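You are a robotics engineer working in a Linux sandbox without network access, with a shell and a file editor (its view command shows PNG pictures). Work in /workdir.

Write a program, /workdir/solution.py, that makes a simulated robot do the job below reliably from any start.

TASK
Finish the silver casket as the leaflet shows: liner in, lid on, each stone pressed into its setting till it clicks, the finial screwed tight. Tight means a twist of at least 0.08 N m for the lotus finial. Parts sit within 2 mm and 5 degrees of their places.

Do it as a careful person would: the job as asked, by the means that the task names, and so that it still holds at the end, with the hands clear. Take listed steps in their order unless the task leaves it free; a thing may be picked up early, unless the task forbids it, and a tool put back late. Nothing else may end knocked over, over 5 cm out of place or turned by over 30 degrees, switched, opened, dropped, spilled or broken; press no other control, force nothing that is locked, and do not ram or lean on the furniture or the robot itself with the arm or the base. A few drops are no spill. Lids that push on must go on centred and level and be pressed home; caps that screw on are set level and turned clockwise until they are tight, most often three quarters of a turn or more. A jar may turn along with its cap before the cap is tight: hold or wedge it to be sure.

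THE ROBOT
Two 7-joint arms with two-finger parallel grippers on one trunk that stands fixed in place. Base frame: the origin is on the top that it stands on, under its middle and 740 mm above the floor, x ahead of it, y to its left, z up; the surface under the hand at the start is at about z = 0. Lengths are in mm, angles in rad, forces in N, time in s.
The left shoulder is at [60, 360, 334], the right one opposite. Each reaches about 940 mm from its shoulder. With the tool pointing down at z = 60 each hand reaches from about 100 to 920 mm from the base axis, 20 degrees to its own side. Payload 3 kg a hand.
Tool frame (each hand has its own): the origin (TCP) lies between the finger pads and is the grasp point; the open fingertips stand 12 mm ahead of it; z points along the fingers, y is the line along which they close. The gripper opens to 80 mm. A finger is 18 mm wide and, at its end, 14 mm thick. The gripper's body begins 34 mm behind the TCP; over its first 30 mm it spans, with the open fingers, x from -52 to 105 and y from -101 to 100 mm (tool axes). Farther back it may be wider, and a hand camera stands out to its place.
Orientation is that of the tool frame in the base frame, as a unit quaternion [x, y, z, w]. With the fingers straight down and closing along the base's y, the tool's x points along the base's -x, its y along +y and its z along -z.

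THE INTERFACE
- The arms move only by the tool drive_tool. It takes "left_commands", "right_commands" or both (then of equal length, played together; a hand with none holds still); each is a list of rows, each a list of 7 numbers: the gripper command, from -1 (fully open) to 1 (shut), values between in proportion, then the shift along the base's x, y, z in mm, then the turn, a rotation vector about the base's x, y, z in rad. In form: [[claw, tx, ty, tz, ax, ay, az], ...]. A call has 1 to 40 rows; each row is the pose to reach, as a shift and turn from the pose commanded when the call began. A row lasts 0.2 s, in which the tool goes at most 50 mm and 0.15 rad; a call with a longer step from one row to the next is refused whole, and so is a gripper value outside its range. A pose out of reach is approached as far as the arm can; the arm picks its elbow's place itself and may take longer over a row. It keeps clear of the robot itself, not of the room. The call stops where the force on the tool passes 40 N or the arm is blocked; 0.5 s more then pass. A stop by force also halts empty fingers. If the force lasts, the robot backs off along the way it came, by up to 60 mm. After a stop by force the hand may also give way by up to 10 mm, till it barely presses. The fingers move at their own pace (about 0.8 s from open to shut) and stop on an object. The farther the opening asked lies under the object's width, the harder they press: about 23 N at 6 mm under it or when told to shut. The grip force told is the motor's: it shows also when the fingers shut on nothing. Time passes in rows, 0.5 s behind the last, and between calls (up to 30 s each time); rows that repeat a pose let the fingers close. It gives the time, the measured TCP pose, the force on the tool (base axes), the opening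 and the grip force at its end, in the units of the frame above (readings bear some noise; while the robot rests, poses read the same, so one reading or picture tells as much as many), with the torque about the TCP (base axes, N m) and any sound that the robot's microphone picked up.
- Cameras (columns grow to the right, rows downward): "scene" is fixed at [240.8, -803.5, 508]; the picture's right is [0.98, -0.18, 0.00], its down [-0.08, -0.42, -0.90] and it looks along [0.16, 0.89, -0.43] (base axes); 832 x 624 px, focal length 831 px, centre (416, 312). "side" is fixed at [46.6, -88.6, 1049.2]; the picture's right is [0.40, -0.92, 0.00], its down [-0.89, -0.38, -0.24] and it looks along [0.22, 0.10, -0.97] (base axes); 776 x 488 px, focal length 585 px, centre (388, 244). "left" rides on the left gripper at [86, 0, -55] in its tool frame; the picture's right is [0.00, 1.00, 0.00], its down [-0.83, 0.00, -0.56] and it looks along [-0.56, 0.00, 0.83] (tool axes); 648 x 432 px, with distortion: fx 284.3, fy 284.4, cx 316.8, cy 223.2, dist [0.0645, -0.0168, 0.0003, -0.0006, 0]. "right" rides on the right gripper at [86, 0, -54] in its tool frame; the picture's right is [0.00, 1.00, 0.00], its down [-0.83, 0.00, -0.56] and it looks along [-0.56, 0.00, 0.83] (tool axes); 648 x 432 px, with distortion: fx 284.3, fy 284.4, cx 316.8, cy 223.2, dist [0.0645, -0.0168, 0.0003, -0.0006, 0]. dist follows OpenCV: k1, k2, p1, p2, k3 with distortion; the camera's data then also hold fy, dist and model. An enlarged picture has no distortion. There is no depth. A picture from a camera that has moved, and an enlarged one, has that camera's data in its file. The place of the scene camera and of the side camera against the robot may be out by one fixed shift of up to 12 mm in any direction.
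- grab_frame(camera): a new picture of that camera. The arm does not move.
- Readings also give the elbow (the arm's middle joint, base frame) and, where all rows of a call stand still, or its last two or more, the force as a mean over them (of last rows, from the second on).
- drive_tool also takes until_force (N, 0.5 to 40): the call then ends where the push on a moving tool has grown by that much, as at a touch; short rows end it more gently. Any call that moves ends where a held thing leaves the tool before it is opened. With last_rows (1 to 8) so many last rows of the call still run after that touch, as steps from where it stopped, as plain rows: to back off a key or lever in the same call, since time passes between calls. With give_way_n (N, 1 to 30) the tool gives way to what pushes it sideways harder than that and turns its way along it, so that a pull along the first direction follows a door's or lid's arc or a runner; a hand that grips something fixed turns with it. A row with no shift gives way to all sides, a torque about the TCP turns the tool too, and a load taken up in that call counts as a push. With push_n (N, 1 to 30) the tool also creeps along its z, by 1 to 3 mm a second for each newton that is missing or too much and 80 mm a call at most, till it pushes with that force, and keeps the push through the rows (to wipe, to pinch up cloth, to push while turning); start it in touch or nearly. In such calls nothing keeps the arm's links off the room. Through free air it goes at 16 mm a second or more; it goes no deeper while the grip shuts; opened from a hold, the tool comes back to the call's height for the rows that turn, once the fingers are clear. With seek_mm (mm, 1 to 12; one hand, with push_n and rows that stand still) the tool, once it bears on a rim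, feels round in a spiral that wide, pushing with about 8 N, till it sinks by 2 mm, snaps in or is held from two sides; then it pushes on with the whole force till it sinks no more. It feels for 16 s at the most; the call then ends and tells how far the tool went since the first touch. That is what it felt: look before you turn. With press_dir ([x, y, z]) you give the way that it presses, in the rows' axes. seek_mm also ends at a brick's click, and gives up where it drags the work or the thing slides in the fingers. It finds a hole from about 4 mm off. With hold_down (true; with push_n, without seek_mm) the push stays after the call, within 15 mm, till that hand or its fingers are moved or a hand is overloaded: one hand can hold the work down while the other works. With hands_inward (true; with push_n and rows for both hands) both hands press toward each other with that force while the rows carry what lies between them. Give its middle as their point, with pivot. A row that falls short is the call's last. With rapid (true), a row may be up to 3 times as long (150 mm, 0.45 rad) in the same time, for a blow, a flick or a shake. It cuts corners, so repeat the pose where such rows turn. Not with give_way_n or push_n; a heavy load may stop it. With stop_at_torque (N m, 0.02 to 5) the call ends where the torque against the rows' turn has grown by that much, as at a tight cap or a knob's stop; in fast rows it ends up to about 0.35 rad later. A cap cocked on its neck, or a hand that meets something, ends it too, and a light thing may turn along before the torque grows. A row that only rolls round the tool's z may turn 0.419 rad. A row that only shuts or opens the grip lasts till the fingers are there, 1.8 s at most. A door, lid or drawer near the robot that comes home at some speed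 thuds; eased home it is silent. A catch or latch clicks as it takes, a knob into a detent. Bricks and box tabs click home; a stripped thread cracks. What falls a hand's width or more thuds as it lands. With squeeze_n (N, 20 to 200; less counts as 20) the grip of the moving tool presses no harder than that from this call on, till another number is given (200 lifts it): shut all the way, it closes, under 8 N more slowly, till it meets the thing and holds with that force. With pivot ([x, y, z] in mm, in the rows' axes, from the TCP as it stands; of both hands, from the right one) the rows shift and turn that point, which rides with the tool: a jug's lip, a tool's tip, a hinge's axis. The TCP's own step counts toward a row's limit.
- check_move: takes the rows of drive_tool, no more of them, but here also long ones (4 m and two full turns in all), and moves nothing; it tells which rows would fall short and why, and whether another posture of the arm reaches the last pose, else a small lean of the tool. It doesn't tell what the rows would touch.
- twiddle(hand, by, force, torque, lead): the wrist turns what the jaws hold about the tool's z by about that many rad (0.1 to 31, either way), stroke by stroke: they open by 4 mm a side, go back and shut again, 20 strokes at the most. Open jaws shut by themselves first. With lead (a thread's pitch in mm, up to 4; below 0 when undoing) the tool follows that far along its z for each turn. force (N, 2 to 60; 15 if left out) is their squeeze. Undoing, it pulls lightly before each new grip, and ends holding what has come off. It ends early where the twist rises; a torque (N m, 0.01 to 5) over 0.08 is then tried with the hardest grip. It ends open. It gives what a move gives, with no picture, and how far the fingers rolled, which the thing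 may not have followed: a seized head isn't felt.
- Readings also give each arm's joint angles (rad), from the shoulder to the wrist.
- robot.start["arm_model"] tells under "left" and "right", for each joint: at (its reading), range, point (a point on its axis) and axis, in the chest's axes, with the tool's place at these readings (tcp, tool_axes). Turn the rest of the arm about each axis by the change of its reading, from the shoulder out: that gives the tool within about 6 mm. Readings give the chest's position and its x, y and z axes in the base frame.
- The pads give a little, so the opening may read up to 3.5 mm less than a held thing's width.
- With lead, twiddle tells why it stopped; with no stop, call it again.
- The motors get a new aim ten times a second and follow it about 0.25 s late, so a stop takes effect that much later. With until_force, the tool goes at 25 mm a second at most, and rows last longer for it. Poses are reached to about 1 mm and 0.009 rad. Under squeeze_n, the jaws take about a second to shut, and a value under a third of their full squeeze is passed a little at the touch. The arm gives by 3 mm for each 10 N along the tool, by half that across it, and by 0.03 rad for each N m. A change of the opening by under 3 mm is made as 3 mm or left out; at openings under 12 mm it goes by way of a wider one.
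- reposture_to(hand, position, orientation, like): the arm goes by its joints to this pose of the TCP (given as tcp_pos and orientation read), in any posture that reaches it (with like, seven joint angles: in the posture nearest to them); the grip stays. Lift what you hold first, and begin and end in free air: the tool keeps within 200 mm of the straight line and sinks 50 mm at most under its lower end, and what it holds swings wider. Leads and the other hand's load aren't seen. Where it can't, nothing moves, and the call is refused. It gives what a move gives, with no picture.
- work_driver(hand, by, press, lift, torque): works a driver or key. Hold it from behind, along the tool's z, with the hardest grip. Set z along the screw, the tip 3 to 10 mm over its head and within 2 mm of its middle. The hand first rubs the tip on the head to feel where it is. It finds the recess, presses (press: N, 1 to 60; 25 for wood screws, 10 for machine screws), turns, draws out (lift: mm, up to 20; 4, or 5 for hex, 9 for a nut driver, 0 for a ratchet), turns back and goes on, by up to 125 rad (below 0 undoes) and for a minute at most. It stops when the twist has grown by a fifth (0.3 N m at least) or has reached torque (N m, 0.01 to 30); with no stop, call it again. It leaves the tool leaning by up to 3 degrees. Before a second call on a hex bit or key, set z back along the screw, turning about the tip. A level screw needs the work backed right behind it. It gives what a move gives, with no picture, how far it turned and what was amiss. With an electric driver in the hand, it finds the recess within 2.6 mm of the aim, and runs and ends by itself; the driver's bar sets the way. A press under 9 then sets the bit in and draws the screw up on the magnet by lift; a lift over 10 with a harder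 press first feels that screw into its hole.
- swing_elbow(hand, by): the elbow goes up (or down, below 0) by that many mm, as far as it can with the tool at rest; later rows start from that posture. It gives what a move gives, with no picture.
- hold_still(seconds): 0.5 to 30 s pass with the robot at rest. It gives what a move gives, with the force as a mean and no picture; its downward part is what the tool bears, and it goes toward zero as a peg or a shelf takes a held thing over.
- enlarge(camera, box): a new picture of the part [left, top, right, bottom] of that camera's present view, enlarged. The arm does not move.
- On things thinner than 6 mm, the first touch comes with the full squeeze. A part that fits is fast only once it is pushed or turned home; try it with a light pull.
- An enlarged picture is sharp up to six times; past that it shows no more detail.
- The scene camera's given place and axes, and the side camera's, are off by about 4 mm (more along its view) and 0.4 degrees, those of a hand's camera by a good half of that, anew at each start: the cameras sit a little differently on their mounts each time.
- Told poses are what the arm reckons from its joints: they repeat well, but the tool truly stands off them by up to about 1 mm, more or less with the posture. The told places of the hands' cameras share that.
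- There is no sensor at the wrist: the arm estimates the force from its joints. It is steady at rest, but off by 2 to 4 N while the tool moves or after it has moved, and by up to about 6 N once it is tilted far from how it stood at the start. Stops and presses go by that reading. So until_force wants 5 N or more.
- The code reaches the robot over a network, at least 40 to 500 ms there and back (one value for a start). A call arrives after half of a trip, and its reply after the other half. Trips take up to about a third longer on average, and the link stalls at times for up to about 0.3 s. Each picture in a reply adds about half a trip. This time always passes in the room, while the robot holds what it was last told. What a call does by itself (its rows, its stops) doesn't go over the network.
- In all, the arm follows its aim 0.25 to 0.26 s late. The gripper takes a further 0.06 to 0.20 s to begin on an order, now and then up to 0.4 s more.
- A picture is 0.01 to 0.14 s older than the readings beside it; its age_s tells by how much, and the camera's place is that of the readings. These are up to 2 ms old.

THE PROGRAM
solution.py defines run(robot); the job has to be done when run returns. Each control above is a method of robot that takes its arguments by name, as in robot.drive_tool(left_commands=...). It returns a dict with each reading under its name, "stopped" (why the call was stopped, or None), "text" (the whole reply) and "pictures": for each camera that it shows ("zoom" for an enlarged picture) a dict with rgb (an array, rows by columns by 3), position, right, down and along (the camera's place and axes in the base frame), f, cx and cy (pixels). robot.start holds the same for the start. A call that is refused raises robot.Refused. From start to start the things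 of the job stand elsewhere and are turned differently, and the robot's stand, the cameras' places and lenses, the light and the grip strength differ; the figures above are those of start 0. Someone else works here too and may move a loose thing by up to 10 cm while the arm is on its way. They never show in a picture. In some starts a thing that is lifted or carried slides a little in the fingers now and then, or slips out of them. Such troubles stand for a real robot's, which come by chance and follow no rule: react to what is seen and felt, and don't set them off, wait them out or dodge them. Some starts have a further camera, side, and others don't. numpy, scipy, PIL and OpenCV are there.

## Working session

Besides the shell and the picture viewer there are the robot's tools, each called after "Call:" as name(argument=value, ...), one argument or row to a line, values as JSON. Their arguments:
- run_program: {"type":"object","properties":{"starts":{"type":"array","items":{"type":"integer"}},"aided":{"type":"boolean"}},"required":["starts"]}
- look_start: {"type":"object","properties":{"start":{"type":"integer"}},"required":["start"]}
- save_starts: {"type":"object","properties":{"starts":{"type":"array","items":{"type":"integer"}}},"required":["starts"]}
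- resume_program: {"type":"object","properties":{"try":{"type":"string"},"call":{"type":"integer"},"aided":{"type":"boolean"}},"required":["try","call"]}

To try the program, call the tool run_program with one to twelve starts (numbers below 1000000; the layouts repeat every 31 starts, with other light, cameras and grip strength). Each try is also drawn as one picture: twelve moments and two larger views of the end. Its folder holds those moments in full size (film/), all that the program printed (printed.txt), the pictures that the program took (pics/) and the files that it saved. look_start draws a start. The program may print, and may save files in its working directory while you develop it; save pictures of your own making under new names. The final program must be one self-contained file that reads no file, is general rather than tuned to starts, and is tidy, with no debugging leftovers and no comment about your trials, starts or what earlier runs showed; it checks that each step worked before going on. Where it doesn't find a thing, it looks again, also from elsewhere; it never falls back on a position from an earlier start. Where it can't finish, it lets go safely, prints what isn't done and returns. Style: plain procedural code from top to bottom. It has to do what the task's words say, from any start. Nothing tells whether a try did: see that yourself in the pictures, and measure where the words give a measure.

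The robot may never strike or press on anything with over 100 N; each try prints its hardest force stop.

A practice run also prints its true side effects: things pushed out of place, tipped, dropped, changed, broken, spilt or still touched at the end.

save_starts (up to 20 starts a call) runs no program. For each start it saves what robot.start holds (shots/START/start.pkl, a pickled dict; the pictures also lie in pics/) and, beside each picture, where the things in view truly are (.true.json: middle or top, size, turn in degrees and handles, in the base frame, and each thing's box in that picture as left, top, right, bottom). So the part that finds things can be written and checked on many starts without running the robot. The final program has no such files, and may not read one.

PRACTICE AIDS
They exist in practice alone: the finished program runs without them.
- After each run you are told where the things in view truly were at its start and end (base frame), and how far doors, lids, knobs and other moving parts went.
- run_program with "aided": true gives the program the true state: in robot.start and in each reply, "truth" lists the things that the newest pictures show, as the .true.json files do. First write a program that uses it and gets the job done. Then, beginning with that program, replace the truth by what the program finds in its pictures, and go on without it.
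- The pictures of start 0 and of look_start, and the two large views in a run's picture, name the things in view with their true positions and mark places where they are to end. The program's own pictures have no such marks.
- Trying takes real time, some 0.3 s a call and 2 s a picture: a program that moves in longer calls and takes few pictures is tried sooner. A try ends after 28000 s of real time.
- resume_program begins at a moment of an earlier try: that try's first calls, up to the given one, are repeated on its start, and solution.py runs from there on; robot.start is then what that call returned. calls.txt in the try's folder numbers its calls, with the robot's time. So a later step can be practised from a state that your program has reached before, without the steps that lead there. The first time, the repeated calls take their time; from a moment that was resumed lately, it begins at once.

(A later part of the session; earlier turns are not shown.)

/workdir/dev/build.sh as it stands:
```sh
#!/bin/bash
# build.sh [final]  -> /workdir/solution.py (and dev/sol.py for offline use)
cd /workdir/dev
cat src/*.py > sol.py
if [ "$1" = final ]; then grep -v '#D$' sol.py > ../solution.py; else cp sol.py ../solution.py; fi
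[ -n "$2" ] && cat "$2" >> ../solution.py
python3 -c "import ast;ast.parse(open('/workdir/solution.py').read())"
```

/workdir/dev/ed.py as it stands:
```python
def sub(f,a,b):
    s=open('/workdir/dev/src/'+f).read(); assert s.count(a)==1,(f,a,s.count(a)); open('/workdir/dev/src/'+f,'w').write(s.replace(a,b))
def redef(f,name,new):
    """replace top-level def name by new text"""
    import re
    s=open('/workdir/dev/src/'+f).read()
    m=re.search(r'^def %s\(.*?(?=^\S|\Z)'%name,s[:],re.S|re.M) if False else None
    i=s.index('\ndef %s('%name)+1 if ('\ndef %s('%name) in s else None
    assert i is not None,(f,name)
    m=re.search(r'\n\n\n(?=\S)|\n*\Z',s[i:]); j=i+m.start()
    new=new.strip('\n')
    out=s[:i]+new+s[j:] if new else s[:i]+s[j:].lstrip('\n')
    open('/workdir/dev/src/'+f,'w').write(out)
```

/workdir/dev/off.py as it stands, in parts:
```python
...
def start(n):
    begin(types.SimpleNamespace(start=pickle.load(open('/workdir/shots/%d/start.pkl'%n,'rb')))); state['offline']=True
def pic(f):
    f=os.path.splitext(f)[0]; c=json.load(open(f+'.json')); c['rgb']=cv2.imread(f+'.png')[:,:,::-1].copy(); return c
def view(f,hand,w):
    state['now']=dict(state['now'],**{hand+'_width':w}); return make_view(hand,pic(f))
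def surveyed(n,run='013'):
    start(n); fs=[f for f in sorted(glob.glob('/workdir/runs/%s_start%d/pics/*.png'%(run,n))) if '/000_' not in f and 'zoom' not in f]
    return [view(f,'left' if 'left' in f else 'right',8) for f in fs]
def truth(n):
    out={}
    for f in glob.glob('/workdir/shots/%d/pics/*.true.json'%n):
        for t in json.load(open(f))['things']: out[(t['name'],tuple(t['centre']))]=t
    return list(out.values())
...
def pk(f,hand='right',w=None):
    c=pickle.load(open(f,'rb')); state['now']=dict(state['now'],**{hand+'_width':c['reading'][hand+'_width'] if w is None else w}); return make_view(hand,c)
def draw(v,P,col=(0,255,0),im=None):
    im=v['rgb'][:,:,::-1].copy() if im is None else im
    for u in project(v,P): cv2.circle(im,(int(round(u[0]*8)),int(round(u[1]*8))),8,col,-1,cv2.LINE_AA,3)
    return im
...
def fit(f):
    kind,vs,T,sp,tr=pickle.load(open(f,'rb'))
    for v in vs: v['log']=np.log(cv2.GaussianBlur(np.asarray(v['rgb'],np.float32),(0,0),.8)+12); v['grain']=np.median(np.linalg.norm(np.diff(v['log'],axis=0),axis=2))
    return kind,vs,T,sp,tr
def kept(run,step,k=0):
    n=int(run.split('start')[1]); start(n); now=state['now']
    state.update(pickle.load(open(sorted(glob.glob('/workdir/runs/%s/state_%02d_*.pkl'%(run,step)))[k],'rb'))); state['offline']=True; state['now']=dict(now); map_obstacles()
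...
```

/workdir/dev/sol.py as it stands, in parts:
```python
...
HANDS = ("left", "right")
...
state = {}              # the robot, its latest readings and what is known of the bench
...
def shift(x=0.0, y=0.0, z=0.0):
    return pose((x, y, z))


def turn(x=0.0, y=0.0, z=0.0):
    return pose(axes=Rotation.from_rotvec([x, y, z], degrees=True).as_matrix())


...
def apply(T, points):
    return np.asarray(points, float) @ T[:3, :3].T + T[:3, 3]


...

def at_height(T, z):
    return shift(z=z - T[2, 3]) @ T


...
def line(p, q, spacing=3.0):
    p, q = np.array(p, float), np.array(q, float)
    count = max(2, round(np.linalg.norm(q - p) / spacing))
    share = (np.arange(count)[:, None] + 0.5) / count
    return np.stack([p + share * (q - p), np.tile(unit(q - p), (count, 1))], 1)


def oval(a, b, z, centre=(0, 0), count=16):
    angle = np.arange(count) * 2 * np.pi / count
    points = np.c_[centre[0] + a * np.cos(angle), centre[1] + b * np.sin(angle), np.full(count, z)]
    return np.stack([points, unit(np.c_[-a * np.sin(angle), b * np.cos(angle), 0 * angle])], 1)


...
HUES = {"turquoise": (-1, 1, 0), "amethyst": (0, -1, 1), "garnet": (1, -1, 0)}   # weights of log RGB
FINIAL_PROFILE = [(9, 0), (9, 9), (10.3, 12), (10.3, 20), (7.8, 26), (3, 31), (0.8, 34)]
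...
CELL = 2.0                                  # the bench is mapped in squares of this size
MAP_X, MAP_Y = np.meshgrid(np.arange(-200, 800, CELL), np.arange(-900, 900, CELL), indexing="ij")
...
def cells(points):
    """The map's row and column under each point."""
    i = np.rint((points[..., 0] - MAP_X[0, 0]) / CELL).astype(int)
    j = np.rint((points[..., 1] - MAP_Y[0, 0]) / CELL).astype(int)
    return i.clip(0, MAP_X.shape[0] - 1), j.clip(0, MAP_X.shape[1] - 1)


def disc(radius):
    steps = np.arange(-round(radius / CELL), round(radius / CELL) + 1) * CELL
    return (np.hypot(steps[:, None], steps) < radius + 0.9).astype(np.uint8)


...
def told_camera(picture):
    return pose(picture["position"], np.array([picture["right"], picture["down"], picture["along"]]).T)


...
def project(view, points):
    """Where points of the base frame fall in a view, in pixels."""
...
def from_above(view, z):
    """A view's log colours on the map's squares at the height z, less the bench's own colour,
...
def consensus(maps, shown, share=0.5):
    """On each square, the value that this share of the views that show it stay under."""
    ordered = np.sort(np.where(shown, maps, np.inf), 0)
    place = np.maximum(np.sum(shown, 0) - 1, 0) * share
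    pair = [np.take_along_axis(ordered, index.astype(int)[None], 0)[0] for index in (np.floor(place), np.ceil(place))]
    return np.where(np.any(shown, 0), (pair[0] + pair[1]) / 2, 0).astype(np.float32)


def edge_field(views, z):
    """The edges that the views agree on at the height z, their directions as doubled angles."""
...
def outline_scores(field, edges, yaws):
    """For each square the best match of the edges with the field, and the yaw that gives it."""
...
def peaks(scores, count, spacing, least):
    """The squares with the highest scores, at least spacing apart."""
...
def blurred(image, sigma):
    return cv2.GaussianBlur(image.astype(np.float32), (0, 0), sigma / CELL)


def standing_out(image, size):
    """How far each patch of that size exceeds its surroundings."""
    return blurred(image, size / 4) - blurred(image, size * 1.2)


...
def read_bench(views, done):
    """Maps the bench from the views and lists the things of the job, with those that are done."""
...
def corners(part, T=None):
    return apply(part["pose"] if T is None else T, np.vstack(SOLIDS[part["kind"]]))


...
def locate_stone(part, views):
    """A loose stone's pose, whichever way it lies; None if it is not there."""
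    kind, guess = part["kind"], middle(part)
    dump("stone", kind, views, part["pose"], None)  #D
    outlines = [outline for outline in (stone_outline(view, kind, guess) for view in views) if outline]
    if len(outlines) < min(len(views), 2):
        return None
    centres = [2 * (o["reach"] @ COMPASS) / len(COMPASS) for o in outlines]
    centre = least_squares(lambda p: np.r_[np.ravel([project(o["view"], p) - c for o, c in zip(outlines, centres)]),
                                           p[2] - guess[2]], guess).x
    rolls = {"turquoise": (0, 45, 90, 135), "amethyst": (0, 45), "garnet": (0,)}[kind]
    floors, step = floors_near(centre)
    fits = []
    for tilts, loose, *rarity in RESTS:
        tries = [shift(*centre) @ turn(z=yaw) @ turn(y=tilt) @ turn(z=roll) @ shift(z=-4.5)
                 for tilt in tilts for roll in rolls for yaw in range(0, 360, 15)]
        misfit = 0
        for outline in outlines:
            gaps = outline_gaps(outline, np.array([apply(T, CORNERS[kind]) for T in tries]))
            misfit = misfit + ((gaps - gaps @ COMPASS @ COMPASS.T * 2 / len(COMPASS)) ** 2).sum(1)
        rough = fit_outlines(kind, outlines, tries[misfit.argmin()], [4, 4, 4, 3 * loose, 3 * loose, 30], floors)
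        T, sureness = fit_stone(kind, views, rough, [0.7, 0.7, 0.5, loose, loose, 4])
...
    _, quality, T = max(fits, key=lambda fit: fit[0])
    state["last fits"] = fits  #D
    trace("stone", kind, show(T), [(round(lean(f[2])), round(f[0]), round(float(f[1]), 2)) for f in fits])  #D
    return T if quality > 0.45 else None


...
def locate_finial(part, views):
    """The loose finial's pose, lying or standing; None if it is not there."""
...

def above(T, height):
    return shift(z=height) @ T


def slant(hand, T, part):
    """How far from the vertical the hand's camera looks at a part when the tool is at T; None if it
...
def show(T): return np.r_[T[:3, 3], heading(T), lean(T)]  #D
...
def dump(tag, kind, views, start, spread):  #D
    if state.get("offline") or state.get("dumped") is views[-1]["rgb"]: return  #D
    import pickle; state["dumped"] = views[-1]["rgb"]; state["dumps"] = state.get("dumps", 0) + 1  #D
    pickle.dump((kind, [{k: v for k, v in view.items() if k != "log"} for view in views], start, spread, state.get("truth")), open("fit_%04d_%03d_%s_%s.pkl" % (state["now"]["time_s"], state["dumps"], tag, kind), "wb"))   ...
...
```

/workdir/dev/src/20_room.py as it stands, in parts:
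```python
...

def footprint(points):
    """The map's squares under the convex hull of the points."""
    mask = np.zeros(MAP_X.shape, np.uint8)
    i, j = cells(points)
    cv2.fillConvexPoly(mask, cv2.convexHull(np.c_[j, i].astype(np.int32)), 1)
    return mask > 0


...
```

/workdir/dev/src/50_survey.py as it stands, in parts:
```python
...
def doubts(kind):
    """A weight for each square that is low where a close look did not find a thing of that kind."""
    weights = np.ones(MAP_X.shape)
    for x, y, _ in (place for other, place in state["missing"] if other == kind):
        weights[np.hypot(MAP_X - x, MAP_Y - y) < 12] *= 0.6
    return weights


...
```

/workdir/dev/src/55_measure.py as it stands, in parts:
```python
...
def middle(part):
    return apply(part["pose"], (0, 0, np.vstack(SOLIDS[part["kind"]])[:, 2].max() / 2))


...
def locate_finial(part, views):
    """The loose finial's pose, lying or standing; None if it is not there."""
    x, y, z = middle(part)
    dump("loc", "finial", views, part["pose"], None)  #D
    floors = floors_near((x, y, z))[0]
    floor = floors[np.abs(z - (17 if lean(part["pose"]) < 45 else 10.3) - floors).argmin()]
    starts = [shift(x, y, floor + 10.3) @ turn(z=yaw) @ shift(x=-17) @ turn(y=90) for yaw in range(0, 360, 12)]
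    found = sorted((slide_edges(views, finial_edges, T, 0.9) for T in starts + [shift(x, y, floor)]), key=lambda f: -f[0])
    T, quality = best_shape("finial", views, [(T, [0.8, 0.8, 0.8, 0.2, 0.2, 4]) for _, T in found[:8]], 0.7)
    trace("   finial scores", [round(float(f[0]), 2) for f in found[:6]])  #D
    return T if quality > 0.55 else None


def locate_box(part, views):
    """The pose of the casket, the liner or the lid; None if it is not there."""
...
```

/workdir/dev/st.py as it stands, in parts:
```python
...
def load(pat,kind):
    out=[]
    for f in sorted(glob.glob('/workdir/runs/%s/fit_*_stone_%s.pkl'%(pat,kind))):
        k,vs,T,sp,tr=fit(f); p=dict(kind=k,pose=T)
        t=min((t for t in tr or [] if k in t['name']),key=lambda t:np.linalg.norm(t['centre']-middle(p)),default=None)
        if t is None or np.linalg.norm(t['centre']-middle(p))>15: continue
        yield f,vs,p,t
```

```bash
cd /workdir/dev; cat > _e.py <<'E'
from ed import *
sub('55_measure.py','''        afloat = min(np.abs(corners(part, T)[:, 2].min() - floors).min(), 4)
        fits.append(((sureness - 0.65).sum() / len(views) - 1.4 * afloat ** 2 - rarity[int(step)], sureness.mean(), T))
''','''        afloat = np.clip(min(corners(part, T)[:, 2].min() - floors, key=abs), -4, 4)
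        score = (sureness - 0.65).sum() / len(views) - 1.4 * afloat ** 2 - rarity[int(step)]
        fits.append((score, sureness.mean(), above(T, -afloat / 2 * (abs(afloat) < 4))))
''')
redef('70_handle.py','above','')
sub('00_head.py','def at_height(','def above(T, height):\n    return shift(z=height) @ T\n\n\ndef at_height(')
E
python3 _e.py; ./build.sh dev; head -8 src/70_handle.py; ls ../runs/028_start21/*finial*; cat > _b.py <<'E'
from off import *
import sol; sol.dump=lambda *a: None
for f in sorted(glob.glob('/workdir/runs/028_start21/fit*_loc_finial*')):
    kept('028_start21',10)
    kind,vs,T,sp,tr=fit(f); p=dict(kind=kind,pose=T); t=[t for t in tr if 'finial' in t['name']]
    print(f[-30:],show(T),t and (t[0]['centre'],t[0]['tilt']))
    R=locate_finial(p,vs)
E
python3 _b.py | sed 's/  */ /g'
```

```text
# ---------------------------------------------------------------- taking up and putting down

def slant(hand, T, part):
    """How far from the vertical the hand's camera looks at a part when the tool is at T; None if it
    does not have the whole part in plain sight."""
    view = dict(state["lens"][hand], tool=T, camera=T @ state["mount"][hand], opening=state["opening"][hand])
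    pixels = project(view, middle(part) + 1.3 * (corners(part) - middle(part)))
    ray = np.linspace(middle(part), view["camera"][:3, 3], 30)[2:]
../runs/028_start21/fit_1395_060_loc_finial.pkl
../runs/028_start21/fit_1451_061_loc_finial.pkl
../runs/028_start21/fit_1534_062_loc_finial.pkl
../runs/028_start21/fit_1607_063_loc_finial.pkl
../runs/028_start21/fit_1703_064_loc_finial.pkl
../runs/028_start21/fit_1778_065_loc_finial.pkl
../runs/028_start21/fit_1868_066_loc_finial.pkl
../runs/028_start21/fit_1957_067_loc_finial.pkl
../runs/028_start21/fit_2157_068_loc_finial.pkl
../runs/028_start21/fit_2230_069_loc_finial.pkl
../runs/028_start21/fit_2377_070_loc_finial.pkl
21/fit_1395_060_loc_finial.pkl [ 161.72 -266.26 10.3 50. 90. ] ([173.0, -250.0, 11.0], 90)
[0] shape finial [ 163.31 -263.53 10.98 78.23 89.79] [0.92]
[0] finial scores [1.75, 1.52, 1.51, 1.5, 1.46, 1.44]
21/fit_1451_061_loc_finial.pkl [331.3 -97.31 10.39 120.1 9.93] ([331.0, -97.0, 25.0], 0)
[0] shape finial [330.38 -97.4 6.67 0.39 1.86] [0.69, 0.34, 0.39, 0.47, 0.45, 0.39, 0.4, 0.33]
[0] finial scores [1.58, 1.3, 1.29, 1.27, 1.25, 1.2]
21/fit_1534_062_loc_finial.pkl [ 497.47 141.04 10.3 -110. 90. ] ([331.0, -97.0, 25.0], 0)
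[0] shape finial [493.36 142.06 12.08 -38.45 89.58] [0.46, 0.3, 0.39, 0.2, 0.38, 0.33, 0.3, 0.29]
[0] finial scores [1.49, 1.44, 1.43, 1.36, 1.35, 1.32]
21/fit_1607_063_loc_finial.pkl [ 342.96 -294.53 10.3 -20. 90. ] ([331.0, -97.0, 25.0], 0)
[0] shape finial [ 344.79 -316.79 6.38 170.1 90.28] [0.37, 0.44, 0.3, 0.3, 0.29, 0.31, 0.22, 0.26]
[0] finial scores [1.4, 1.3, 1.3, 1.23, 1.21, 1.18]
21/fit_1703_064_loc_finial.pkl [ 59.22 43.76 10.3 -80. 90. ] ([331.0, -97.0, 25.0], 0)
[0] shape finial [ 64.57 -6.85 8.65 -153.65 89.88] [0.39, 0.27, 0.38, 0.32, 0.4, 0.37, 0.16, 0.24]
[0] finial scores [0.61, 0.58, 0.58, 0.57, 0.57, 0.56]
21/fit_1778_065_loc_finial.pkl [492.78 78.24 10.3 100. 90. ] ([331.0, -97.0, 25.0], 0)
[0] shape finial [ 497.25 84.46 7.79 -151.29 90.12] [0.16, 0.19, 0.3, 0.24, 0.39, 0.26, 0.15, 0.26]
[0] finial scores [1.38, 1.37, 1.36, 1.34, 1.3, 1.29]
21/fit_1868_066_loc_finial.pkl [ 475.47 -421.04 10.3 110. 90. ] ([331.0, -97.0, 25.0], 0)
[0] shape finial [ 477.16 -406.69 10.03 80.31 89.69] [0.26, 0.3, 0.3, 0.27, 0.27, 0.28, 0.3, 0.39]
[0] finial scores [1.32, 1.3, 1.3, 1.29, 1.28, 1.27]
21/fit_1957_067_loc_finial.pkl [224. -32. 10.3 0. 90. ] ([331.0, -97.0, 25.0], 0)
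[0] shape finial [250.27 -33.52 10.93 -60.14 90.45] [0.3, 0.27, 0.27, 0.22, 0.26, 0.25, 0.22, 0.25]
[0] finial scores [1.27, 1.26, 1.22, 1.22, 1.21, 1.21]
21/fit_2157_068_loc_finial.pkl [528. 500. 10.3 180. 90. ] ([331.0, -97.0, 25.0], 0)
[0] shape finial [509.96 509.38 16.94 54.29 89.89] [0.54, 0.48, 0.34, 0.38, 0.22, 0.38, 0.44, 0.39]
[0] finial scores [1.39, 1.32, 1.31, 1.3, 1.29, 1.29]
21/fit_2230_069_loc_finial.pkl [212.24 -32.78 10.3 10. 90. ] ([331.0, -97.0, 25.0], 0)
[0] shape finial [227.82 -44.14 12.74 -80.03 90.1 ] [0.28, 0.21, 0.27, 0.31, 0.25, 0.35, 0.24, 0.36]
[0] finial scores [1.27, 1.25, 1.25, 1.24, 1.23, 1.23]
21/fit_2377_070_loc_finial.pkl [ 69.04 30.53 10.3 160. 90. ] ([331.0, -97.0, 25.0], 0)
[0] shape finial [ 34.98 5.63 9.11 -134.38 90.35] [0.45, 0.2, 0.21, 0.57, 0.16, 0.64, 0.24, 0.27]
[0] finial scores [0.59, 0.56, 0.56, 0.55, 0.55, 0.53]
```

```bash
cd /workdir/dev; cat > _b.py <<'E'
from off import *
import sol; sol.dump=lambda *a: None
kept('028_start21',10)
fs=[f for f in sorted(glob.glob('/workdir/runs/028_start21/pics/*.png'),key=lambda f:int(os.path.basename(f).split('_')[0])) if '/000_' not in f and 'zoom' not in f]
print(len(fs)); 
def tiles(fs,P):
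    out=[]
    for f in fs:
        v=view(f,'left' if 'left' in f else 'right',8); c=project(v,np.array(P,float))
        if 10<c[0]<638 and 10<c[1]<420: out.append(cv2.resize(cv2.getRectSubPix(v['rgb'][:,:,::-1].copy(),(70,70),tuple(map(float,c))),(210,210),interpolation=cv2.INTER_CUBIC))
    return out
T=tiles(fs[-15:],(331,-97,25))[:7]
T+=[0*T[0]]*(7-len(T))
for n in (25,):
    vs=surveyed(n); t=[t for t in truth(n) if 'finial' in t['name']]; print(t)
    fs=[f for f in sorted(glob.glob('/workdir/runs/013_start%d/pics/*.png'%n)) if '/000_' not in f and 'zoom' not in f]
    tr=[t for t in fit(sorted(glob.glob('/workdir/runs/029_start25/fit*'))[0])[4] if 'finial' in t['name']] or t; print(tr)
    U=tiles(fs,tr[0]['centre'])[:7]; T+=U+[0*T[0]]*(7-len(U))
cv2.imwrite('/workdir/v/a.png',np.vstack([np.hstack(T[i:i+7]) for i in range(0,len(T),7)]))
E
python3 _b.py | cut -c1-300
```

```text
97
[{'name': 'lotus finial', 'centre': [240.0, -96.0, 19.0], 'size': [21.0, 21.0, 34.0], 'yaw': 165.0, 'tilt': 90, 'foot_top_z': [8.0, 29.0]}]
[{'name': 'lotus finial', 'centre': [240.0, -96.0, 19.0], 'size': [21.0, 21.0, 34.0], 'yaw': 165.0, 'tilt': 90, 'foot_top_z': [8.0, 29.0]}]
```

View /workdir/v/a.png

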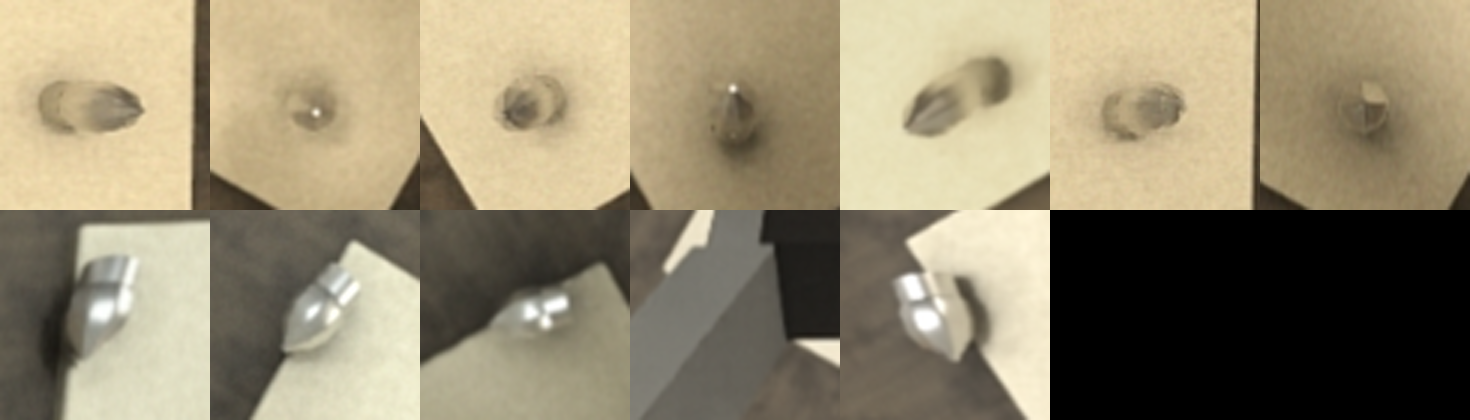

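```bash
cd /workdir/dev; cat t_survey.py | head -30; cat > sv.py <<'E'
from off import *
import sol; sol.dump=lambda *a: None
def surveys(run):
    n=int(run.split('start')[1]); start(n%31)
    for hand in HANDS:
        c=pic('/workdir/runs/%s/pics/000_%s'%(run,hand))
    fs=[f for f in sorted(glob.glob('/workdir/runs/%s/pics/*.png'%run),key=lambda f:int(os.path.basename(f).split('_')[0])) if '/000_' not in f and 'zoom' not in f]
    groups=[]
    for a,f in zip(['left']+fs,fs):
        if 'right' in os.path.basename(f) and 'left' in os.path.basename(a): groups.append([])
        if groups: groups[-1].append(f)
    return groups
def views(g): return [view(f,'left' if 'left' in f else 'right',8) for f in g]
RUNS={}
for r in sorted(glob.glob('/workdir/runs/0*_start*')):
    r=os.path.basename(r)
    if r[:3] in ('013','026','028','029'): RUNS[int(r.split('start')[1])]=r
E
cat > _b.py <<'E'
from sv import *
import sys
print(sorted(RUNS))
out=[]
def grab(views_,allowed,floor):
    out.append((allowed,floor)); return []
sol.find_small=grab
jobs=[(RUNS[n],0,None) for n in sorted(RUNS) if n<31]+[('028_start21',k,(331,-97,25)) for k in (-1,-2)]
for j,(run,k,P) in enumerate(jobs):
    if j%2!=int(sys.argv[1]): continue
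    g=surveys(run)[k]; vs=views(g); n=int(run.split('start')[1])
    done=[]
    if P is not None: kept(run,10); done=[p for p in state['parts'] if p.get('set')]
    else:
        t=[t for t in truth(n) if 'finial' in t['name']]
        if not t: print(run,'no truth'); continue
        P=t[0]['centre']
    read_bench(vs,done); allowed,floor=out[-1]
    colours,shown=map(np.array,zip(*[from_above(v,floor+6) for v in vs])); colourless=allowed
    for kind,hue in HUES.items(): colourless=colourless&(standing_out(consensus(colours@np.float32(hue),shown,.62),16)<.12)
    flank=np.array([[z-16,radius,0] for radius,z in FINIAL_PROFILE])
    outline=[line(p*[1,side,1],q*[1,side,1],2) for p,q in zip(flank,flank[1:]) for side in (1,-1)]
    A=outline_scores(edge_field(vs,floor+12),np.vstack(outline+[line((-16,-9,0),(-16,9,0),2)]),range(0,360,10))[0]
    C=outline_scores(edge_field(vs,floor+18),oval(10.3,10.3,0,count=32),[0])[0]
    colours,shown=map(np.array,zip(*[from_above(v,floor+14) for v in vs]))
    pickle.dump((run,P,A.astype(np.float16),C.astype(np.float16),colourless,floor.astype(np.float16),colours.mean(3).astype(np.float16),shown),open('/tmp/fin%d.pkl'%j,'wb'))
E
(python3 _b.py 0 > /tmp/a1 2>&1 &  python3 _b.py 1 > /tmp/a2 2>&1; wait); cat /tmp/a1 /tmp/a2
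cat > _c.py <<'E'
from off import *
def rank(S,P):
    near=np.hypot(MAP_X-P[0],MAP_Y-P[1])<14; s=S[near].max(); pk=peaks(S*~(np.hypot(MAP_X-P[0],MAP_Y-P[1])<28),9,25,0)
    return '%d %.2f/%.2f'%(sum(S[a]>s for a in pk),s,S[pk[0]])
for f in sorted(glob.glob('/tmp/fin*.pkl'),key=lambda f:int(f[8:-4])):
    run,P,A,C,ok,floor,G,shown=pickle.load(open(f,'rb')); w=ok*np.where(floor<10,1,.5); A=A.astype(np.float32); G=G.astype(np.float32)
    U=[np.uint8(np.clip(128+60*g,0,255)) for g in G]
    D=[blurred(np.minimum(np.abs(u.astype(np.float32)-cv2.medianBlur(u,25))/60,.4),5) for u in U]
    sh=[cv2.erode(s.astype(np.uint8),disc(10))>0 for s in shown]
    B=consensus(D,sh,.3); B=B-blurred(B,25)
    print(run,'lying',rank(A*w,P),'| round',rank(C*w*.7,P),'| blob',rank(B*w,P),'| sum',rank((A+B)*w,P),'| sum2',rank((A+2*B)*w,P),'| sum3',rank((np.maximum(A,C)+2*B)*w,P))
E
python3 _c.py
```

```text
from off import *
import sys
for n in [int(a) for a in sys.argv[1:]] or SET:
    vs=surveyed(n); t=time.time(); found=read_bench(vs,[]); T=truth(n); out=[]
    for p in found:
        c=middle(p); d=[np.hypot(*(np.array(x['centre'])-c)[:2]) for x in T if p['kind'] in x['name'].split()[-1]]
        ok=d and min(d)<15
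        if p['kind']=='finial' or p['kind'] in STONES and (not ok or p['score']<.45): out.append('%s %.2f/%s'%(p['kind'][:3],p['score'],'%.0f'%min(d) if ok else 'X%.0f,%.0f'%(c[0],c[1])))
    print(n,'%.1fs'%(time.time()-t),' '.join(out))
[0, 1, 2, 3, 4, 5, 6, 7, 8, 9, 10, 11, 12, 13, 14, 15, 16, 17, 18, 19, 20, 21, 22, 25, 28, 29, 30, 31, 44, 59, 75]
[0, 1, 2, 3, 4, 5, 6, 7, 8, 9, 10, 11, 12, 13, 14, 15, 16, 17, 18, 19, 20, 21, 22, 25, 28, 29, 30, 31, 44, 59, 75]
029_start0 lying 0 0.37/0.34 | round 0 0.21/0.16 | blob 0 0.27/0.23 | sum 0 0.63/0.45 | sum2 0 0.90/0.62 | sum3 0 0.90/0.62
013_start1 lying 0 0.44/0.34 | round 0 0.25/0.19 | blob 0 0.26/0.23 | sum 0 0.69/0.54 | sum2 0 0.95/0.73 | sum3 0 0.95/0.73
026_start2 lying 0 0.45/0.33 | round 0 0.21/0.16 | blob 0 0.25/0.23 | sum 0 0.69/0.49 | sum2 0 0.94/0.69 | sum3 0 0.94/0.69
013_start3 lying 0 0.50/0.33 | round 0 0.24/0.14 | blob 0 0.27/0.22 | sum 0 0.77/0.47 | sum2 0 1.03/0.63 | sum3 0 1.03/0.63
026_start4 lying 0 0.46/0.34 | round 9 0.11/0.16 | blob 0 0.25/0.22 | sum 0 0.70/0.55 | sum2 0 0.95/0.76 | sum3 0 0.95/0.76
026_start5 lying 0 0.42/0.35 | round 0 0.23/0.18 | blob 0 0.26/0.26 | sum 0 0.68/0.50 | sum2 0 0.94/0.73 | sum3 0 0.94/0.73
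013_start6 lying 0 0.53/0.30 | round 0 0.24/0.16 | blob 0 0.26/0.23 | sum 0 0.78/0.51 | sum2 0 1.03/0.72 | sum3 0 1.03/0.72
029_start7 lying 0 0.36/0.34 | round 1 0.13/0.15 | blob 1 0.22/0.24 | sum 0 0.56/0.53 | sum2 0 0.76/0.74 | sum3 0 0.76/0.74
028_start8 lying 0 0.37/0.32 | round 0 0.19/0.16 | blob 1 0.24/0.27 | sum 0 0.57/0.56 | sum2 1 0.80/0.83 | sum3 1 0.80/0.83
028_start9 lying 2 0.29/0.33 | round 3 0.14/0.16 | blob 9 0.11/0.26 | sum 9 0.37/0.57 | sum2 9 0.48/0.84 | sum3 9 0.48/0.84
013_start10 lying 0 0.49/0.32 | round 0 0.21/0.16 | blob 0 0.28/0.25 | sum 0 0.76/0.48 | sum2 0 1.03/0.68 | sum3 0 1.03/0.68
013_start11 lying 0 0.59/0.27 | round 0 0.23/0.13 | blob 0 0.29/0.23 | sum 0 0.88/0.46 | sum2 0 1.16/0.67 | sum3 0 1.16/0.67
013_start12 lying 0 0.51/0.31 | round 0 0.21/0.15 | blob 0 0.29/0.23 | sum 0 0.78/0.44 | sum2 0 1.06/0.62 | sum3 0 1.06/0.62
029_start13 lying 0 0.46/0.30 | round 0 0.22/0.16 | blob 0 0.27/0.25 | sum 0 0.73/0.52 | sum2 0 1.00/0.75 | sum3 0 1.00/0.75
013_start14 lying 0 0.46/0.31 | round 0 0.29/0.16 | blob 9 0.19/0.24 | sum 0 0.61/0.48 | sum2 0 0.76/0.65 | sum3 0 0.77/0.65
028_start15 lying 0 0.45/0.33 | round 0 0.22/0.16 | blob 0 0.28/0.25 | sum 0 0.73/0.48 | sum2 0 1.01/0.69 | sum3 0 1.01/0.69
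028_start16 lying 0 0.45/0.31 | round 0 0.25/0.17 | blob 0 0.24/0.24 | sum 0 0.68/0.48 | sum2 0 0.91/0.69 | sum3 0 0.91/0.69
028_start17 lying 0 0.44/0.32 | round 0 0.23/0.15 | blob 0 0.25/0.22 | sum 0 0.69/0.51 | sum2 0 0.95/0.71 | sum3 0 0.95/0.71
028_start18 lying 9 0.23/0.34 | round 6 0.11/0.20 | blob 9 0.17/0.22 | sum 5 0.36/0.48 | sum2 9 0.51/0.67 | sum3 9 0.51/0.67
013_start19 lying 0 0.54/0.28 | round 0 0.24/0.16 | blob 0 0.27/0.21 | sum 0 0.80/0.46 | sum2 0 1.07/0.65 | sum3 0 1.07/0.65
028_start20 lying 0 0.51/0.27 | round 0 0.24/0.16 | blob 0 0.25/0.22 | sum 0 0.76/0.46 | sum2 0 1.02/0.67 | sum3 0 1.02/0.67
028_start21 lying 0 0.46/0.34 | round 2 0.14/0.20 | blob 0 0.24/0.22 | sum 0 0.70/0.54 | sum2 0 0.94/0.75 | sum3 0 0.94/0.75
028_start22 lying 0 0.44/0.28 | round 0 0.23/0.15 | blob 0 0.27/0.24 | sum 0 0.71/0.46 | sum2 0 0.98/0.64 | sum3 0 0.98/0.64
029_start25 lying 1 0.27/0.30 | round 3 0.12/0.14 | blob 9 0.15/0.22 | sum 4 0.35/0.44 | sum2 9 0.44/0.63 | sum3 9 0.44/0.63
029_start28 lying 0 0.46/0.38 | round 0 0.27/0.17 | blob 0 0.26/0.25 | sum 0 0.72/0.43 | sum2 0 0.98/0.63 | sum3 0 0.98/0.63
029_start29 lying 0 0.44/0.34 | round 0 0.20/0.15 | blob 0 0.26/0.23 | sum 0 0.70/0.57 | sum2 0 0.95/0.80 | sum3 0 0.95/0.80
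013_start30 lying 0 0.49/0.32 | round 0 0.19/0.17 | blob 1 0.24/0.27 | sum 0 0.73/0.45 | sum2 0 0.96/0.63 | sum3 0 0.96/0.65
028_start21 lying 9 0.20/0.33 | round 6 0.12/0.16 | blob 9 0.20/0.23 | sum 5 0.39/0.54 | sum2 4 0.59/0.75 | sum3 4 0.59/0.75
028_start21 lying 4 0.25/0.31 | round 0 0.19/0.15 | blob 3 0.23/0.25 | sum 1 0.47/0.51 | sum2 1 0.70/0.71 | sum3 1 0.70/0.71
```

```bash
cd /workdir/dev; cat > _c.py <<'E'
from off import *
tiles=[]
for j in (4,7,8,9,18,23,27,28):
    run,P,A,C,ok,floor,G,shown=pickle.load(open('/tmp/fin%d.pkl'%j,'rb')); w=ok*np.where(floor<10,1,.5); A=A.astype(np.float32); G=G.astype(np.float32)
    im=np.uint8(np.clip(128+90*consensus(G,shown),0,255)); im=np.dstack([im]*3); im[~ok]=im[~ok]*[1,.8,.8]
    for k,a in enumerate(peaks(np.maximum(A,C)*w,7,25,0)): cv2.circle(im,a[::-1],13,(0,0,255),1); cv2.putText(im,str(k),(a[1]+13,a[0]),0,.5,(0,0,255))
    cv2.circle(im,tuple(int(x) for x in cells(np.array(P))[::-1]),17,(0,255,0),1)
    tiles.append(im[60:390,130:770])
cv2.imwrite('/workdir/v/a.png',np.vstack([np.hstack(tiles[i:i+2]) for i in range(0,8,2)]))
E
python3 _c.py
```

```text
(no output)
```

View /workdir/v/a.png

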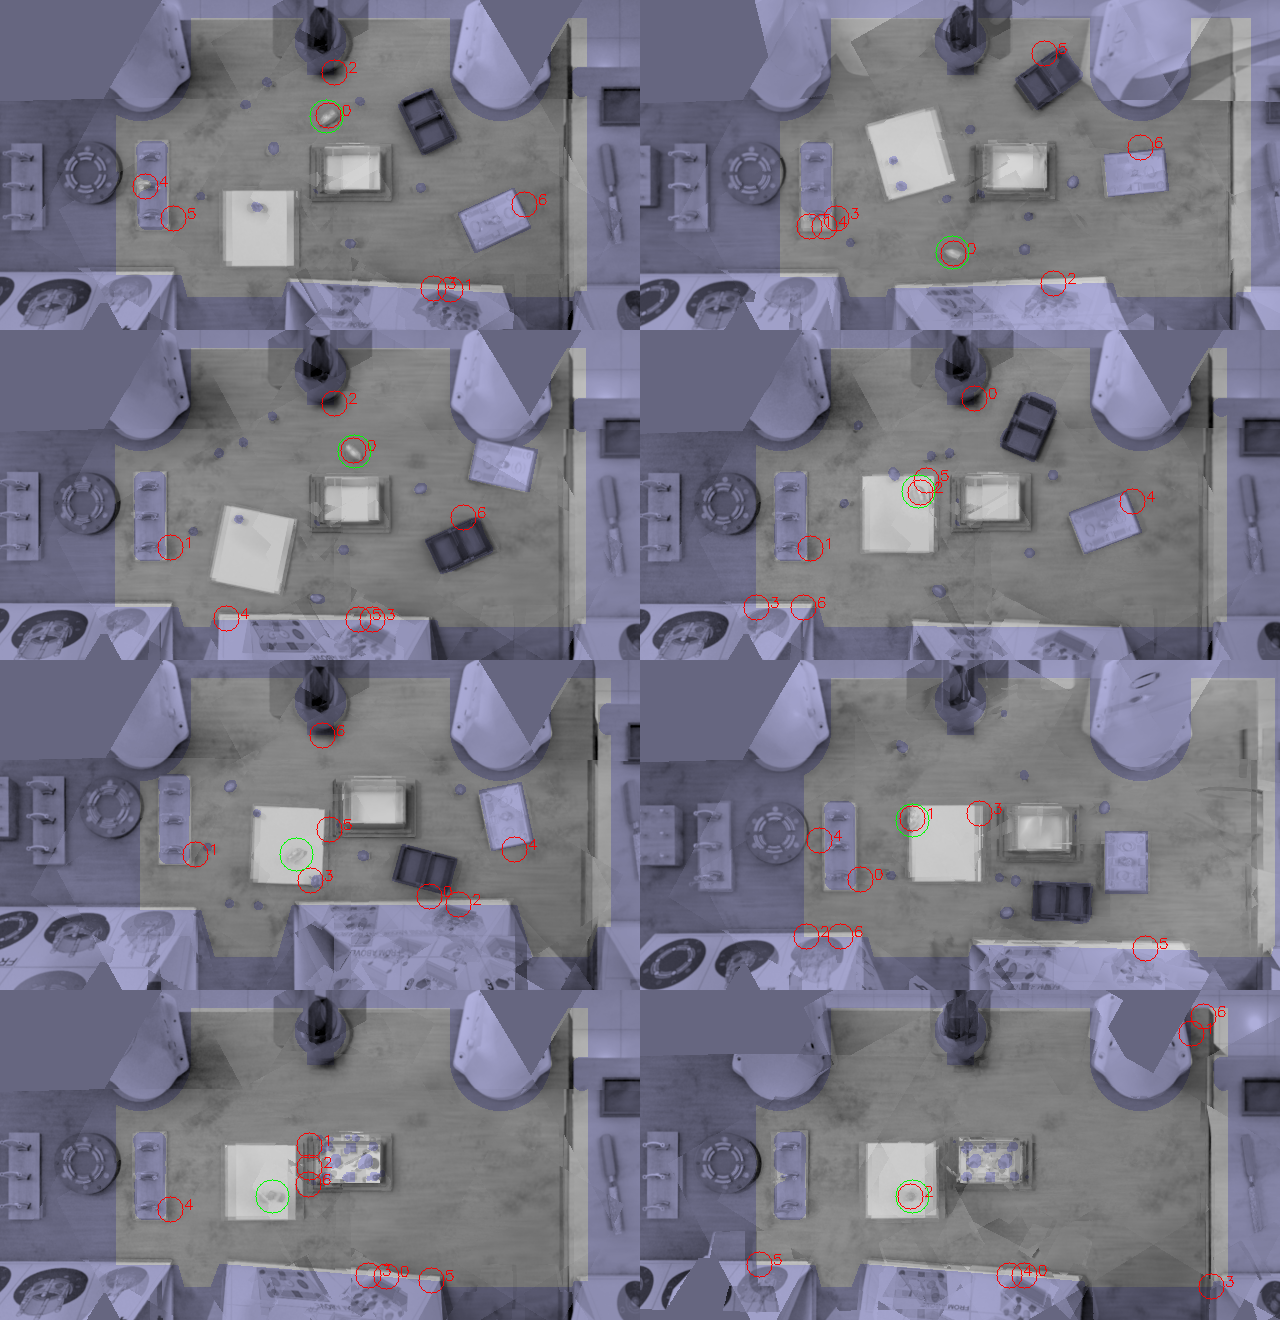

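```bash
cd /workdir/dev; cat > _c.py <<'E'
from off import *
import scipy.ndimage as nd
def rank(S,P):
    near=np.hypot(MAP_X-P[0],MAP_Y-P[1])<14; s=S[near].max(); pk=peaks(S*~(np.hypot(MAP_X-P[0],MAP_Y-P[1])<28),9,25,0)
    return '%d %.2f/%.2f'%(sum(S[a]>s for a in pk),s,S[pk[0]])
for f in sorted(glob.glob('/tmp/fin*.pkl'),key=lambda f:int(f[8:-4])):
    run,P,A,C,ok,floor,G,shown=pickle.load(open(f,'rb')); A=A.astype(np.float32); G=G.astype(np.float32)
    big=cv2.morphologyEx(ok.astype(np.uint8),cv2.MORPH_CLOSE,disc(14))
    w=ok*np.where(floor<10,1,.5)*np.clip(cv2.distanceTransform(big,cv2.DIST_L2,3)*CELL/30,0,1)
    U=[np.uint8(np.clip(128+60*g,0,255)) for g in G]
    D=[blurred(np.minimum(np.abs(u.astype(np.float32)-cv2.medianBlur(u,25))/60,.4),5) for u in U]
    sh=[cv2.erode(s.astype(np.uint8),disc(10))>0 for s in shown]
    B=consensus(D,sh,.3); B=B-blurred(B,25)
    r=[rank(x*w,P) for x in (A,C,B,A+B,A+C,A+B+C)]
    if int(f[8:-4])%6==0 or any(x[0]!='0' for x in r): print(run,' | '.join(r))
E
python3 _c.py
```

```text
029_start0 0 0.37/0.19 | 0 0.30/0.17 | 0 0.27/0.20 | 0 0.63/0.29 | 0 0.60/0.32 | 0 0.87/0.34
026_start4 0 0.46/0.23 | 8 0.15/0.21 | 0 0.25/0.17 | 0 0.70/0.31 | 0 0.57/0.37 | 0 0.80/0.44
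013_start6 0 0.53/0.24 | 0 0.34/0.21 | 0 0.26/0.22 | 0 0.78/0.38 | 0 0.77/0.40 | 0 1.02/0.46
028_start9 0 0.29/0.24 | 1 0.21/0.23 | 9 0.11/0.22 | 1 0.37/0.38 | 0 0.44/0.35 | 0 0.52/0.45
013_start12 0 0.51/0.25 | 0 0.31/0.18 | 0 0.29/0.22 | 0 0.78/0.42 | 0 0.80/0.34 | 0 1.07/0.46
013_start14 0 0.46/0.29 | 0 0.42/0.23 | 3 0.19/0.23 | 0 0.61/0.39 | 0 0.80/0.43 | 0 0.97/0.51
028_start18 3 0.23/0.25 | 4 0.16/0.29 | 4 0.17/0.21 | 0 0.36/0.35 | 1 0.36/0.52 | 1 0.46/0.55
028_start21 0 0.46/0.28 | 1 0.20/0.29 | 0 0.24/0.20 | 0 0.70/0.31 | 0 0.55/0.41 | 0 0.79/0.52
029_start25 0 0.27/0.25 | 1 0.17/0.17 | 2 0.15/0.19 | 0 0.35/0.34 | 0 0.40/0.31 | 0 0.48/0.39
029_start28 0 0.46/0.38 | 0 0.38/0.25 | 0 0.26/0.20 | 0 0.72/0.39 | 0 0.75/0.58 | 0 1.01/0.50
028_start21 6 0.20/0.28 | 1 0.16/0.18 | 0 0.20/0.20 | 0 0.39/0.29 | 1 0.36/0.37 | 0 0.52/0.35
```

```bash
cd /workdir/dev; cat > _e.py <<'E'
from ed import *
redef('50_survey.py','find_small','''
def find_finial(views, allowed, floor):
    """Finds the finial by its outline, and by its standing out from its surroundings in all views."""
    flank = np.array([[z - 16, radius, 0] for radius, z in FINIAL_PROFILE])
    outline = [line(p * [1, side, 1], q * [1, side, 1], 2) for p, q in zip(flank, flank[1:]) for side in (1, -1)]
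    outline = np.vstack(outline + [line((-16, -9, 0), (-16, 9, 0), 2)])
    scores, yaws = outline_scores(edge_field(views, floor + 12), outline, range(0, 360, 10))
    contrasts, seen = [], []
    for colours, shown in (from_above(view, floor + 14) for view in views):
        grey = np.uint8(np.clip(128 + 60 * colours.mean(2), 0, 255))
        contrasts.append(blurred(np.minimum(cv2.absdiff(grey, cv2.medianBlur(grey, 25)) / 60, 0.4), 5))
        seen.append(cv2.erode(shown.astype(np.uint8), disc(10)) > 0)
    contrast = consensus(contrasts, seen, 0.3)
    room = distance_within(cv2.morphologyEx(allowed.astype(np.uint8), cv2.MORPH_CLOSE, disc(14)))
    scores = (scores + contrast - blurred(contrast, 25)) * allowed * np.minimum(room / 30, 1) * doubts("finial")
    return [dict(kind="finial", score=scores[at],
                 pose=shift(MAP_X[at], MAP_Y[at], floor[at] + 10.3) @ turn(z=yaws[at]) @ shift(x=-16) @ turn(y=90))
            for at in peaks(scores * np.where(floor < 10, 1, 0.5), 1, 25, 0.12)]


def find_small(views, allowed, floor):
    """Finds the stones by their colours, and the finial where there is no such colour."""
    colours, shown = map(np.array, zip(*[from_above(view, floor + 6) for view in views]))
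    found, colourless = [], allowed
    for kind, hue in HUES.items():
        tint = consensus(colours @ np.float32(hue), shown, 0.62)
        scores = standing_out(tint, 12) * allowed * doubts(kind)
        colourless = colourless & (standing_out(tint, 16) < 0.12)
        for at in peaks(scores, 5, 18 if kind == "turquoise" else 11, 0.2):
            found.append(dict(kind=kind, score=scores[at], pose=shift(MAP_X[at], MAP_Y[at], floor[at])))
    return found + find_finial(views, colourless, floor)
''')
sub('20_room.py','def footprint(','''def distance_within(mask):
    """For each square of the mask, how far away the nearest square outside it is."""
    return cv2.distanceTransform(mask.astype(np.uint8), cv2.DIST_L2, 3) * CELL


def footprint(''')
sub('55_measure.py','''    return T if quality > 0.55 else None


def locate_box''','''    return T if quality > 0.55 and np.linalg.norm(apply(T, (0, 0, 17)) - (x, y, z)) < 25 else None


def locate_box''')
sub('50_survey.py','< 12] *= 0.6','< 14] *= 0.6')
E
python3 _e.py; ./build.sh dev; cat > _b.py <<'E'
from sv import *
tiles=[]
for run,k in (('028_start17',0),('028_start8',-1),('029_start28',0),('028_start18',0)):
    vs=views(surveys(run)[k]); n=int(run.split('start')[1]); F=read_bench(vs,[])
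    colours,shown=map(np.array,zip(*[from_above(v,2) for v in vs]))
    im=np.uint8(np.clip(128+70*np.dstack([consensus(colours[...,c],shown) for c in (2,1,0)]),0,255))
    for h,col in ((1,(0,255,0)),(60,(0,255,255)),(200,(0,0,255))):
        for c in cv2.findContours(np.uint8(state['ground']>h),cv2.RETR_LIST,cv2.CHAIN_APPROX_NONE)[0]: cv2.polylines(im,[c],True,col,1)
    print(run,[(t['centre'],t['yaw'],t['size']) for t in truth(n) if 'leaflet' in t['name']],[middle(p) for p in F if p['kind']=='finial'])
    tiles.append(im[70:500,80:860])
cv2.imwrite('/workdir/v/a.png',np.vstack([np.hstack(tiles[i:i+2]) for i in range(0,4,2)]))
E
python3 _b.py; grep -n "leaflet" ../list.txt | head -40 | cut -c1-140 | head -3
```

```text
028_start17 [([607.0, 113.0, 133.0], -86.0, [420.0, 193.0, 265.0]), ([564.0, -510.0, 133.0], -90.0, [420.0, 193.0, 265.0])] [array([ 386.94, -218.34,   10.3 ])]
028_start8 [([564.0, -510.0, 133.0], -90.0, [420.0, 193.0, 265.0]), ([587.0, 6.0, 133.0], -91.0, [420.0, 193.0, 265.0])] [array([162.77,  66.64,  10.3 ])]
029_start28 [([564.0, -110.0, 133.0], -90.0, [420.0, 193.0, 265.0]), ([600.0, 369.0, 133.0], -88.0, [420.0, 193.0, 265.0])] [array([391.06, 155.66,  10.3 ])]
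028_start18 [([500.0, 170.0, 133.0], -89.0, [420.0, 193.0, 265.0]), ([514.0, -460.0, 133.0], -90.0, [420.0, 193.0, 265.0])] [array([305.36, -47.23,  18.3 ])]
3:    leaflet [564, -560, 133] [420, 193, 265] yaw -90.0 tilt 0 
4:    leaflet [583, -44, 133] [420, 193, 265] yaw -84.0 tilt 0 
20:    leaflet [587, 121, 133] [420, 193, 265] yaw -86.0 tilt 0 
```

View /workdir/v/a.png

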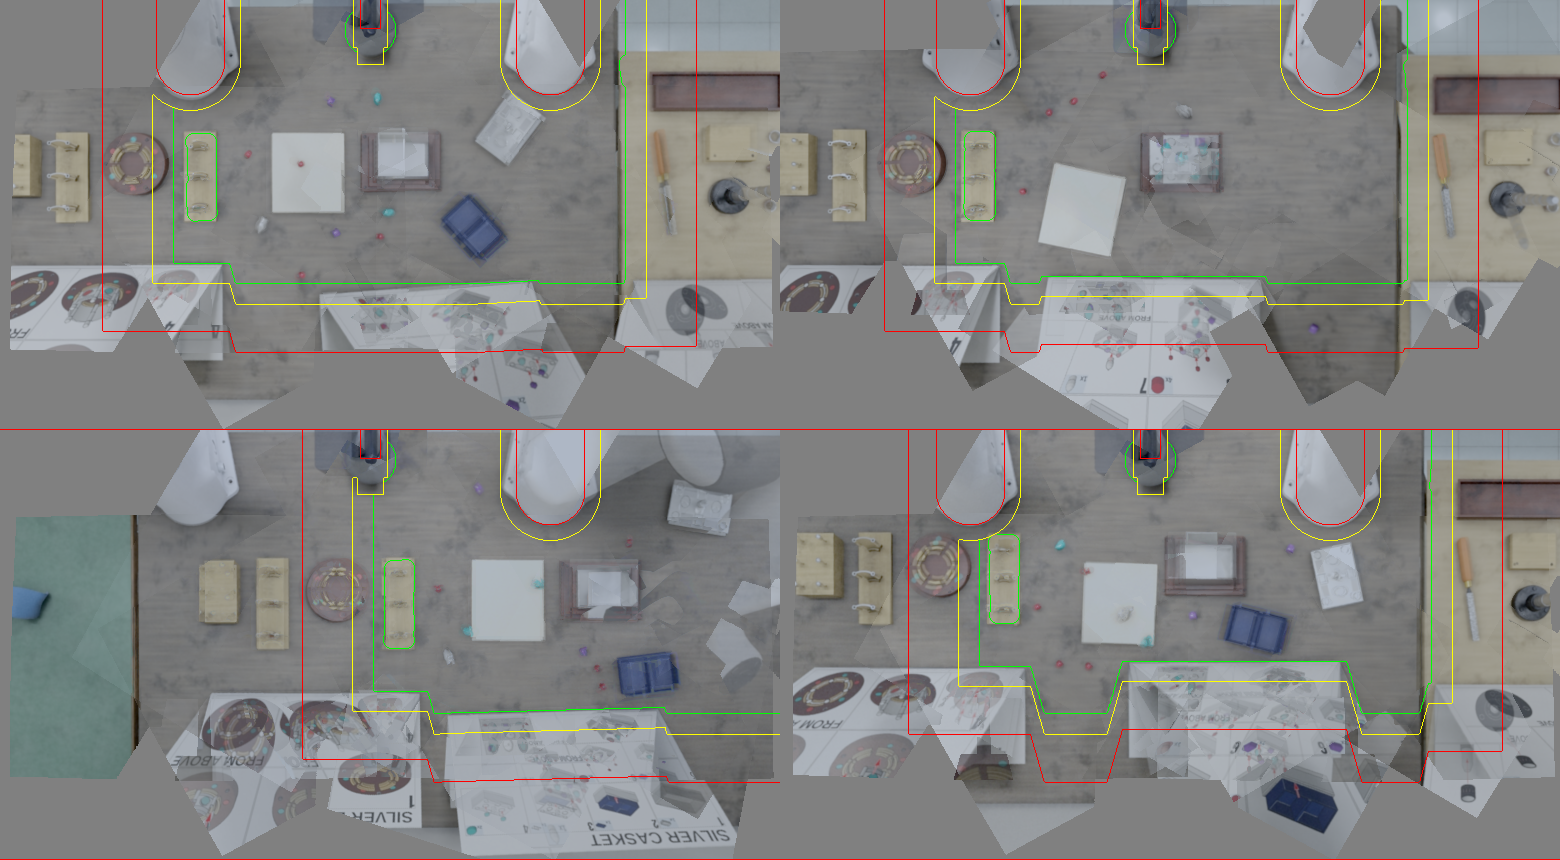

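```bash
cd /workdir/dev; head -c 600 ../runs/029_start28/calls.txt; echo; sed -n 60,64p ../runs/029_start28/calls.txt | cut -c1-260; cat > _b.py <<'E'
from off import *
tiles=[]
for n in (28,17):
    start(n); c=pic('/workdir/shots/%d/pics/000_scene'%n); v=dict(c,camera=told_camera(c)); im=None
    for t in truth(n):
        if 'leaflet' in t['name']:
            T=shift(*t['centre'][:2])@turn(z=t['yaw']+90)
            P=np.vstack([line((-96.5,s*210,0),(-96.5+265/1.45,s*210,265),12)[:,0] for s in (1,-1)]+[line((-96.5,-210,0),(-96.5,210,0),12)[:,0]])
            im=draw(v,apply(T,P),im=im)
    tiles.append(im)
cv2.imwrite('/workdir/v/a.png',np.hstack(tiles))
E
python3 _b.py
```

```text
1 1.1 s drive_tool
2 3.8 s drive_tool
3 5.0 s drive_tool
4 7.9 s drive_tool
5 9.5 s drive_tool
6 10.7 s hold_still
7 10.9 s enlarge
8 12.5 s drive_tool
9 13.7 s hold_still
10 13.9 s enlarge
11 16.1 s drive_tool
12 17.3 s hold_still
13 17.4 s enlarge
14 19.0 s drive_tool
15 20.2 s hold_still
16 20.4 s enlarge
17 23.9 s reposture_to
18 25.5 s reposture_to
19 25.7 s check_move
20 27.0 s drive_tool
21 27.2 s grab_frame
22 28.5 s drive_tool
23 30.4 s reposture_to
24 30.6 s check_move
25 31.9 s drive_tool
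26 33.1 s drive_tool
27 33.3 s grab_frame
28 35.4 s reposture_to
29 35.6 s check_move
30 36.9 s
60 85.4 s grab_frame
61 86.7 s drive_tool
62 89.0 s reposture_to
63 93.0 s reposture_to
64 96.2 s reposture_to
```

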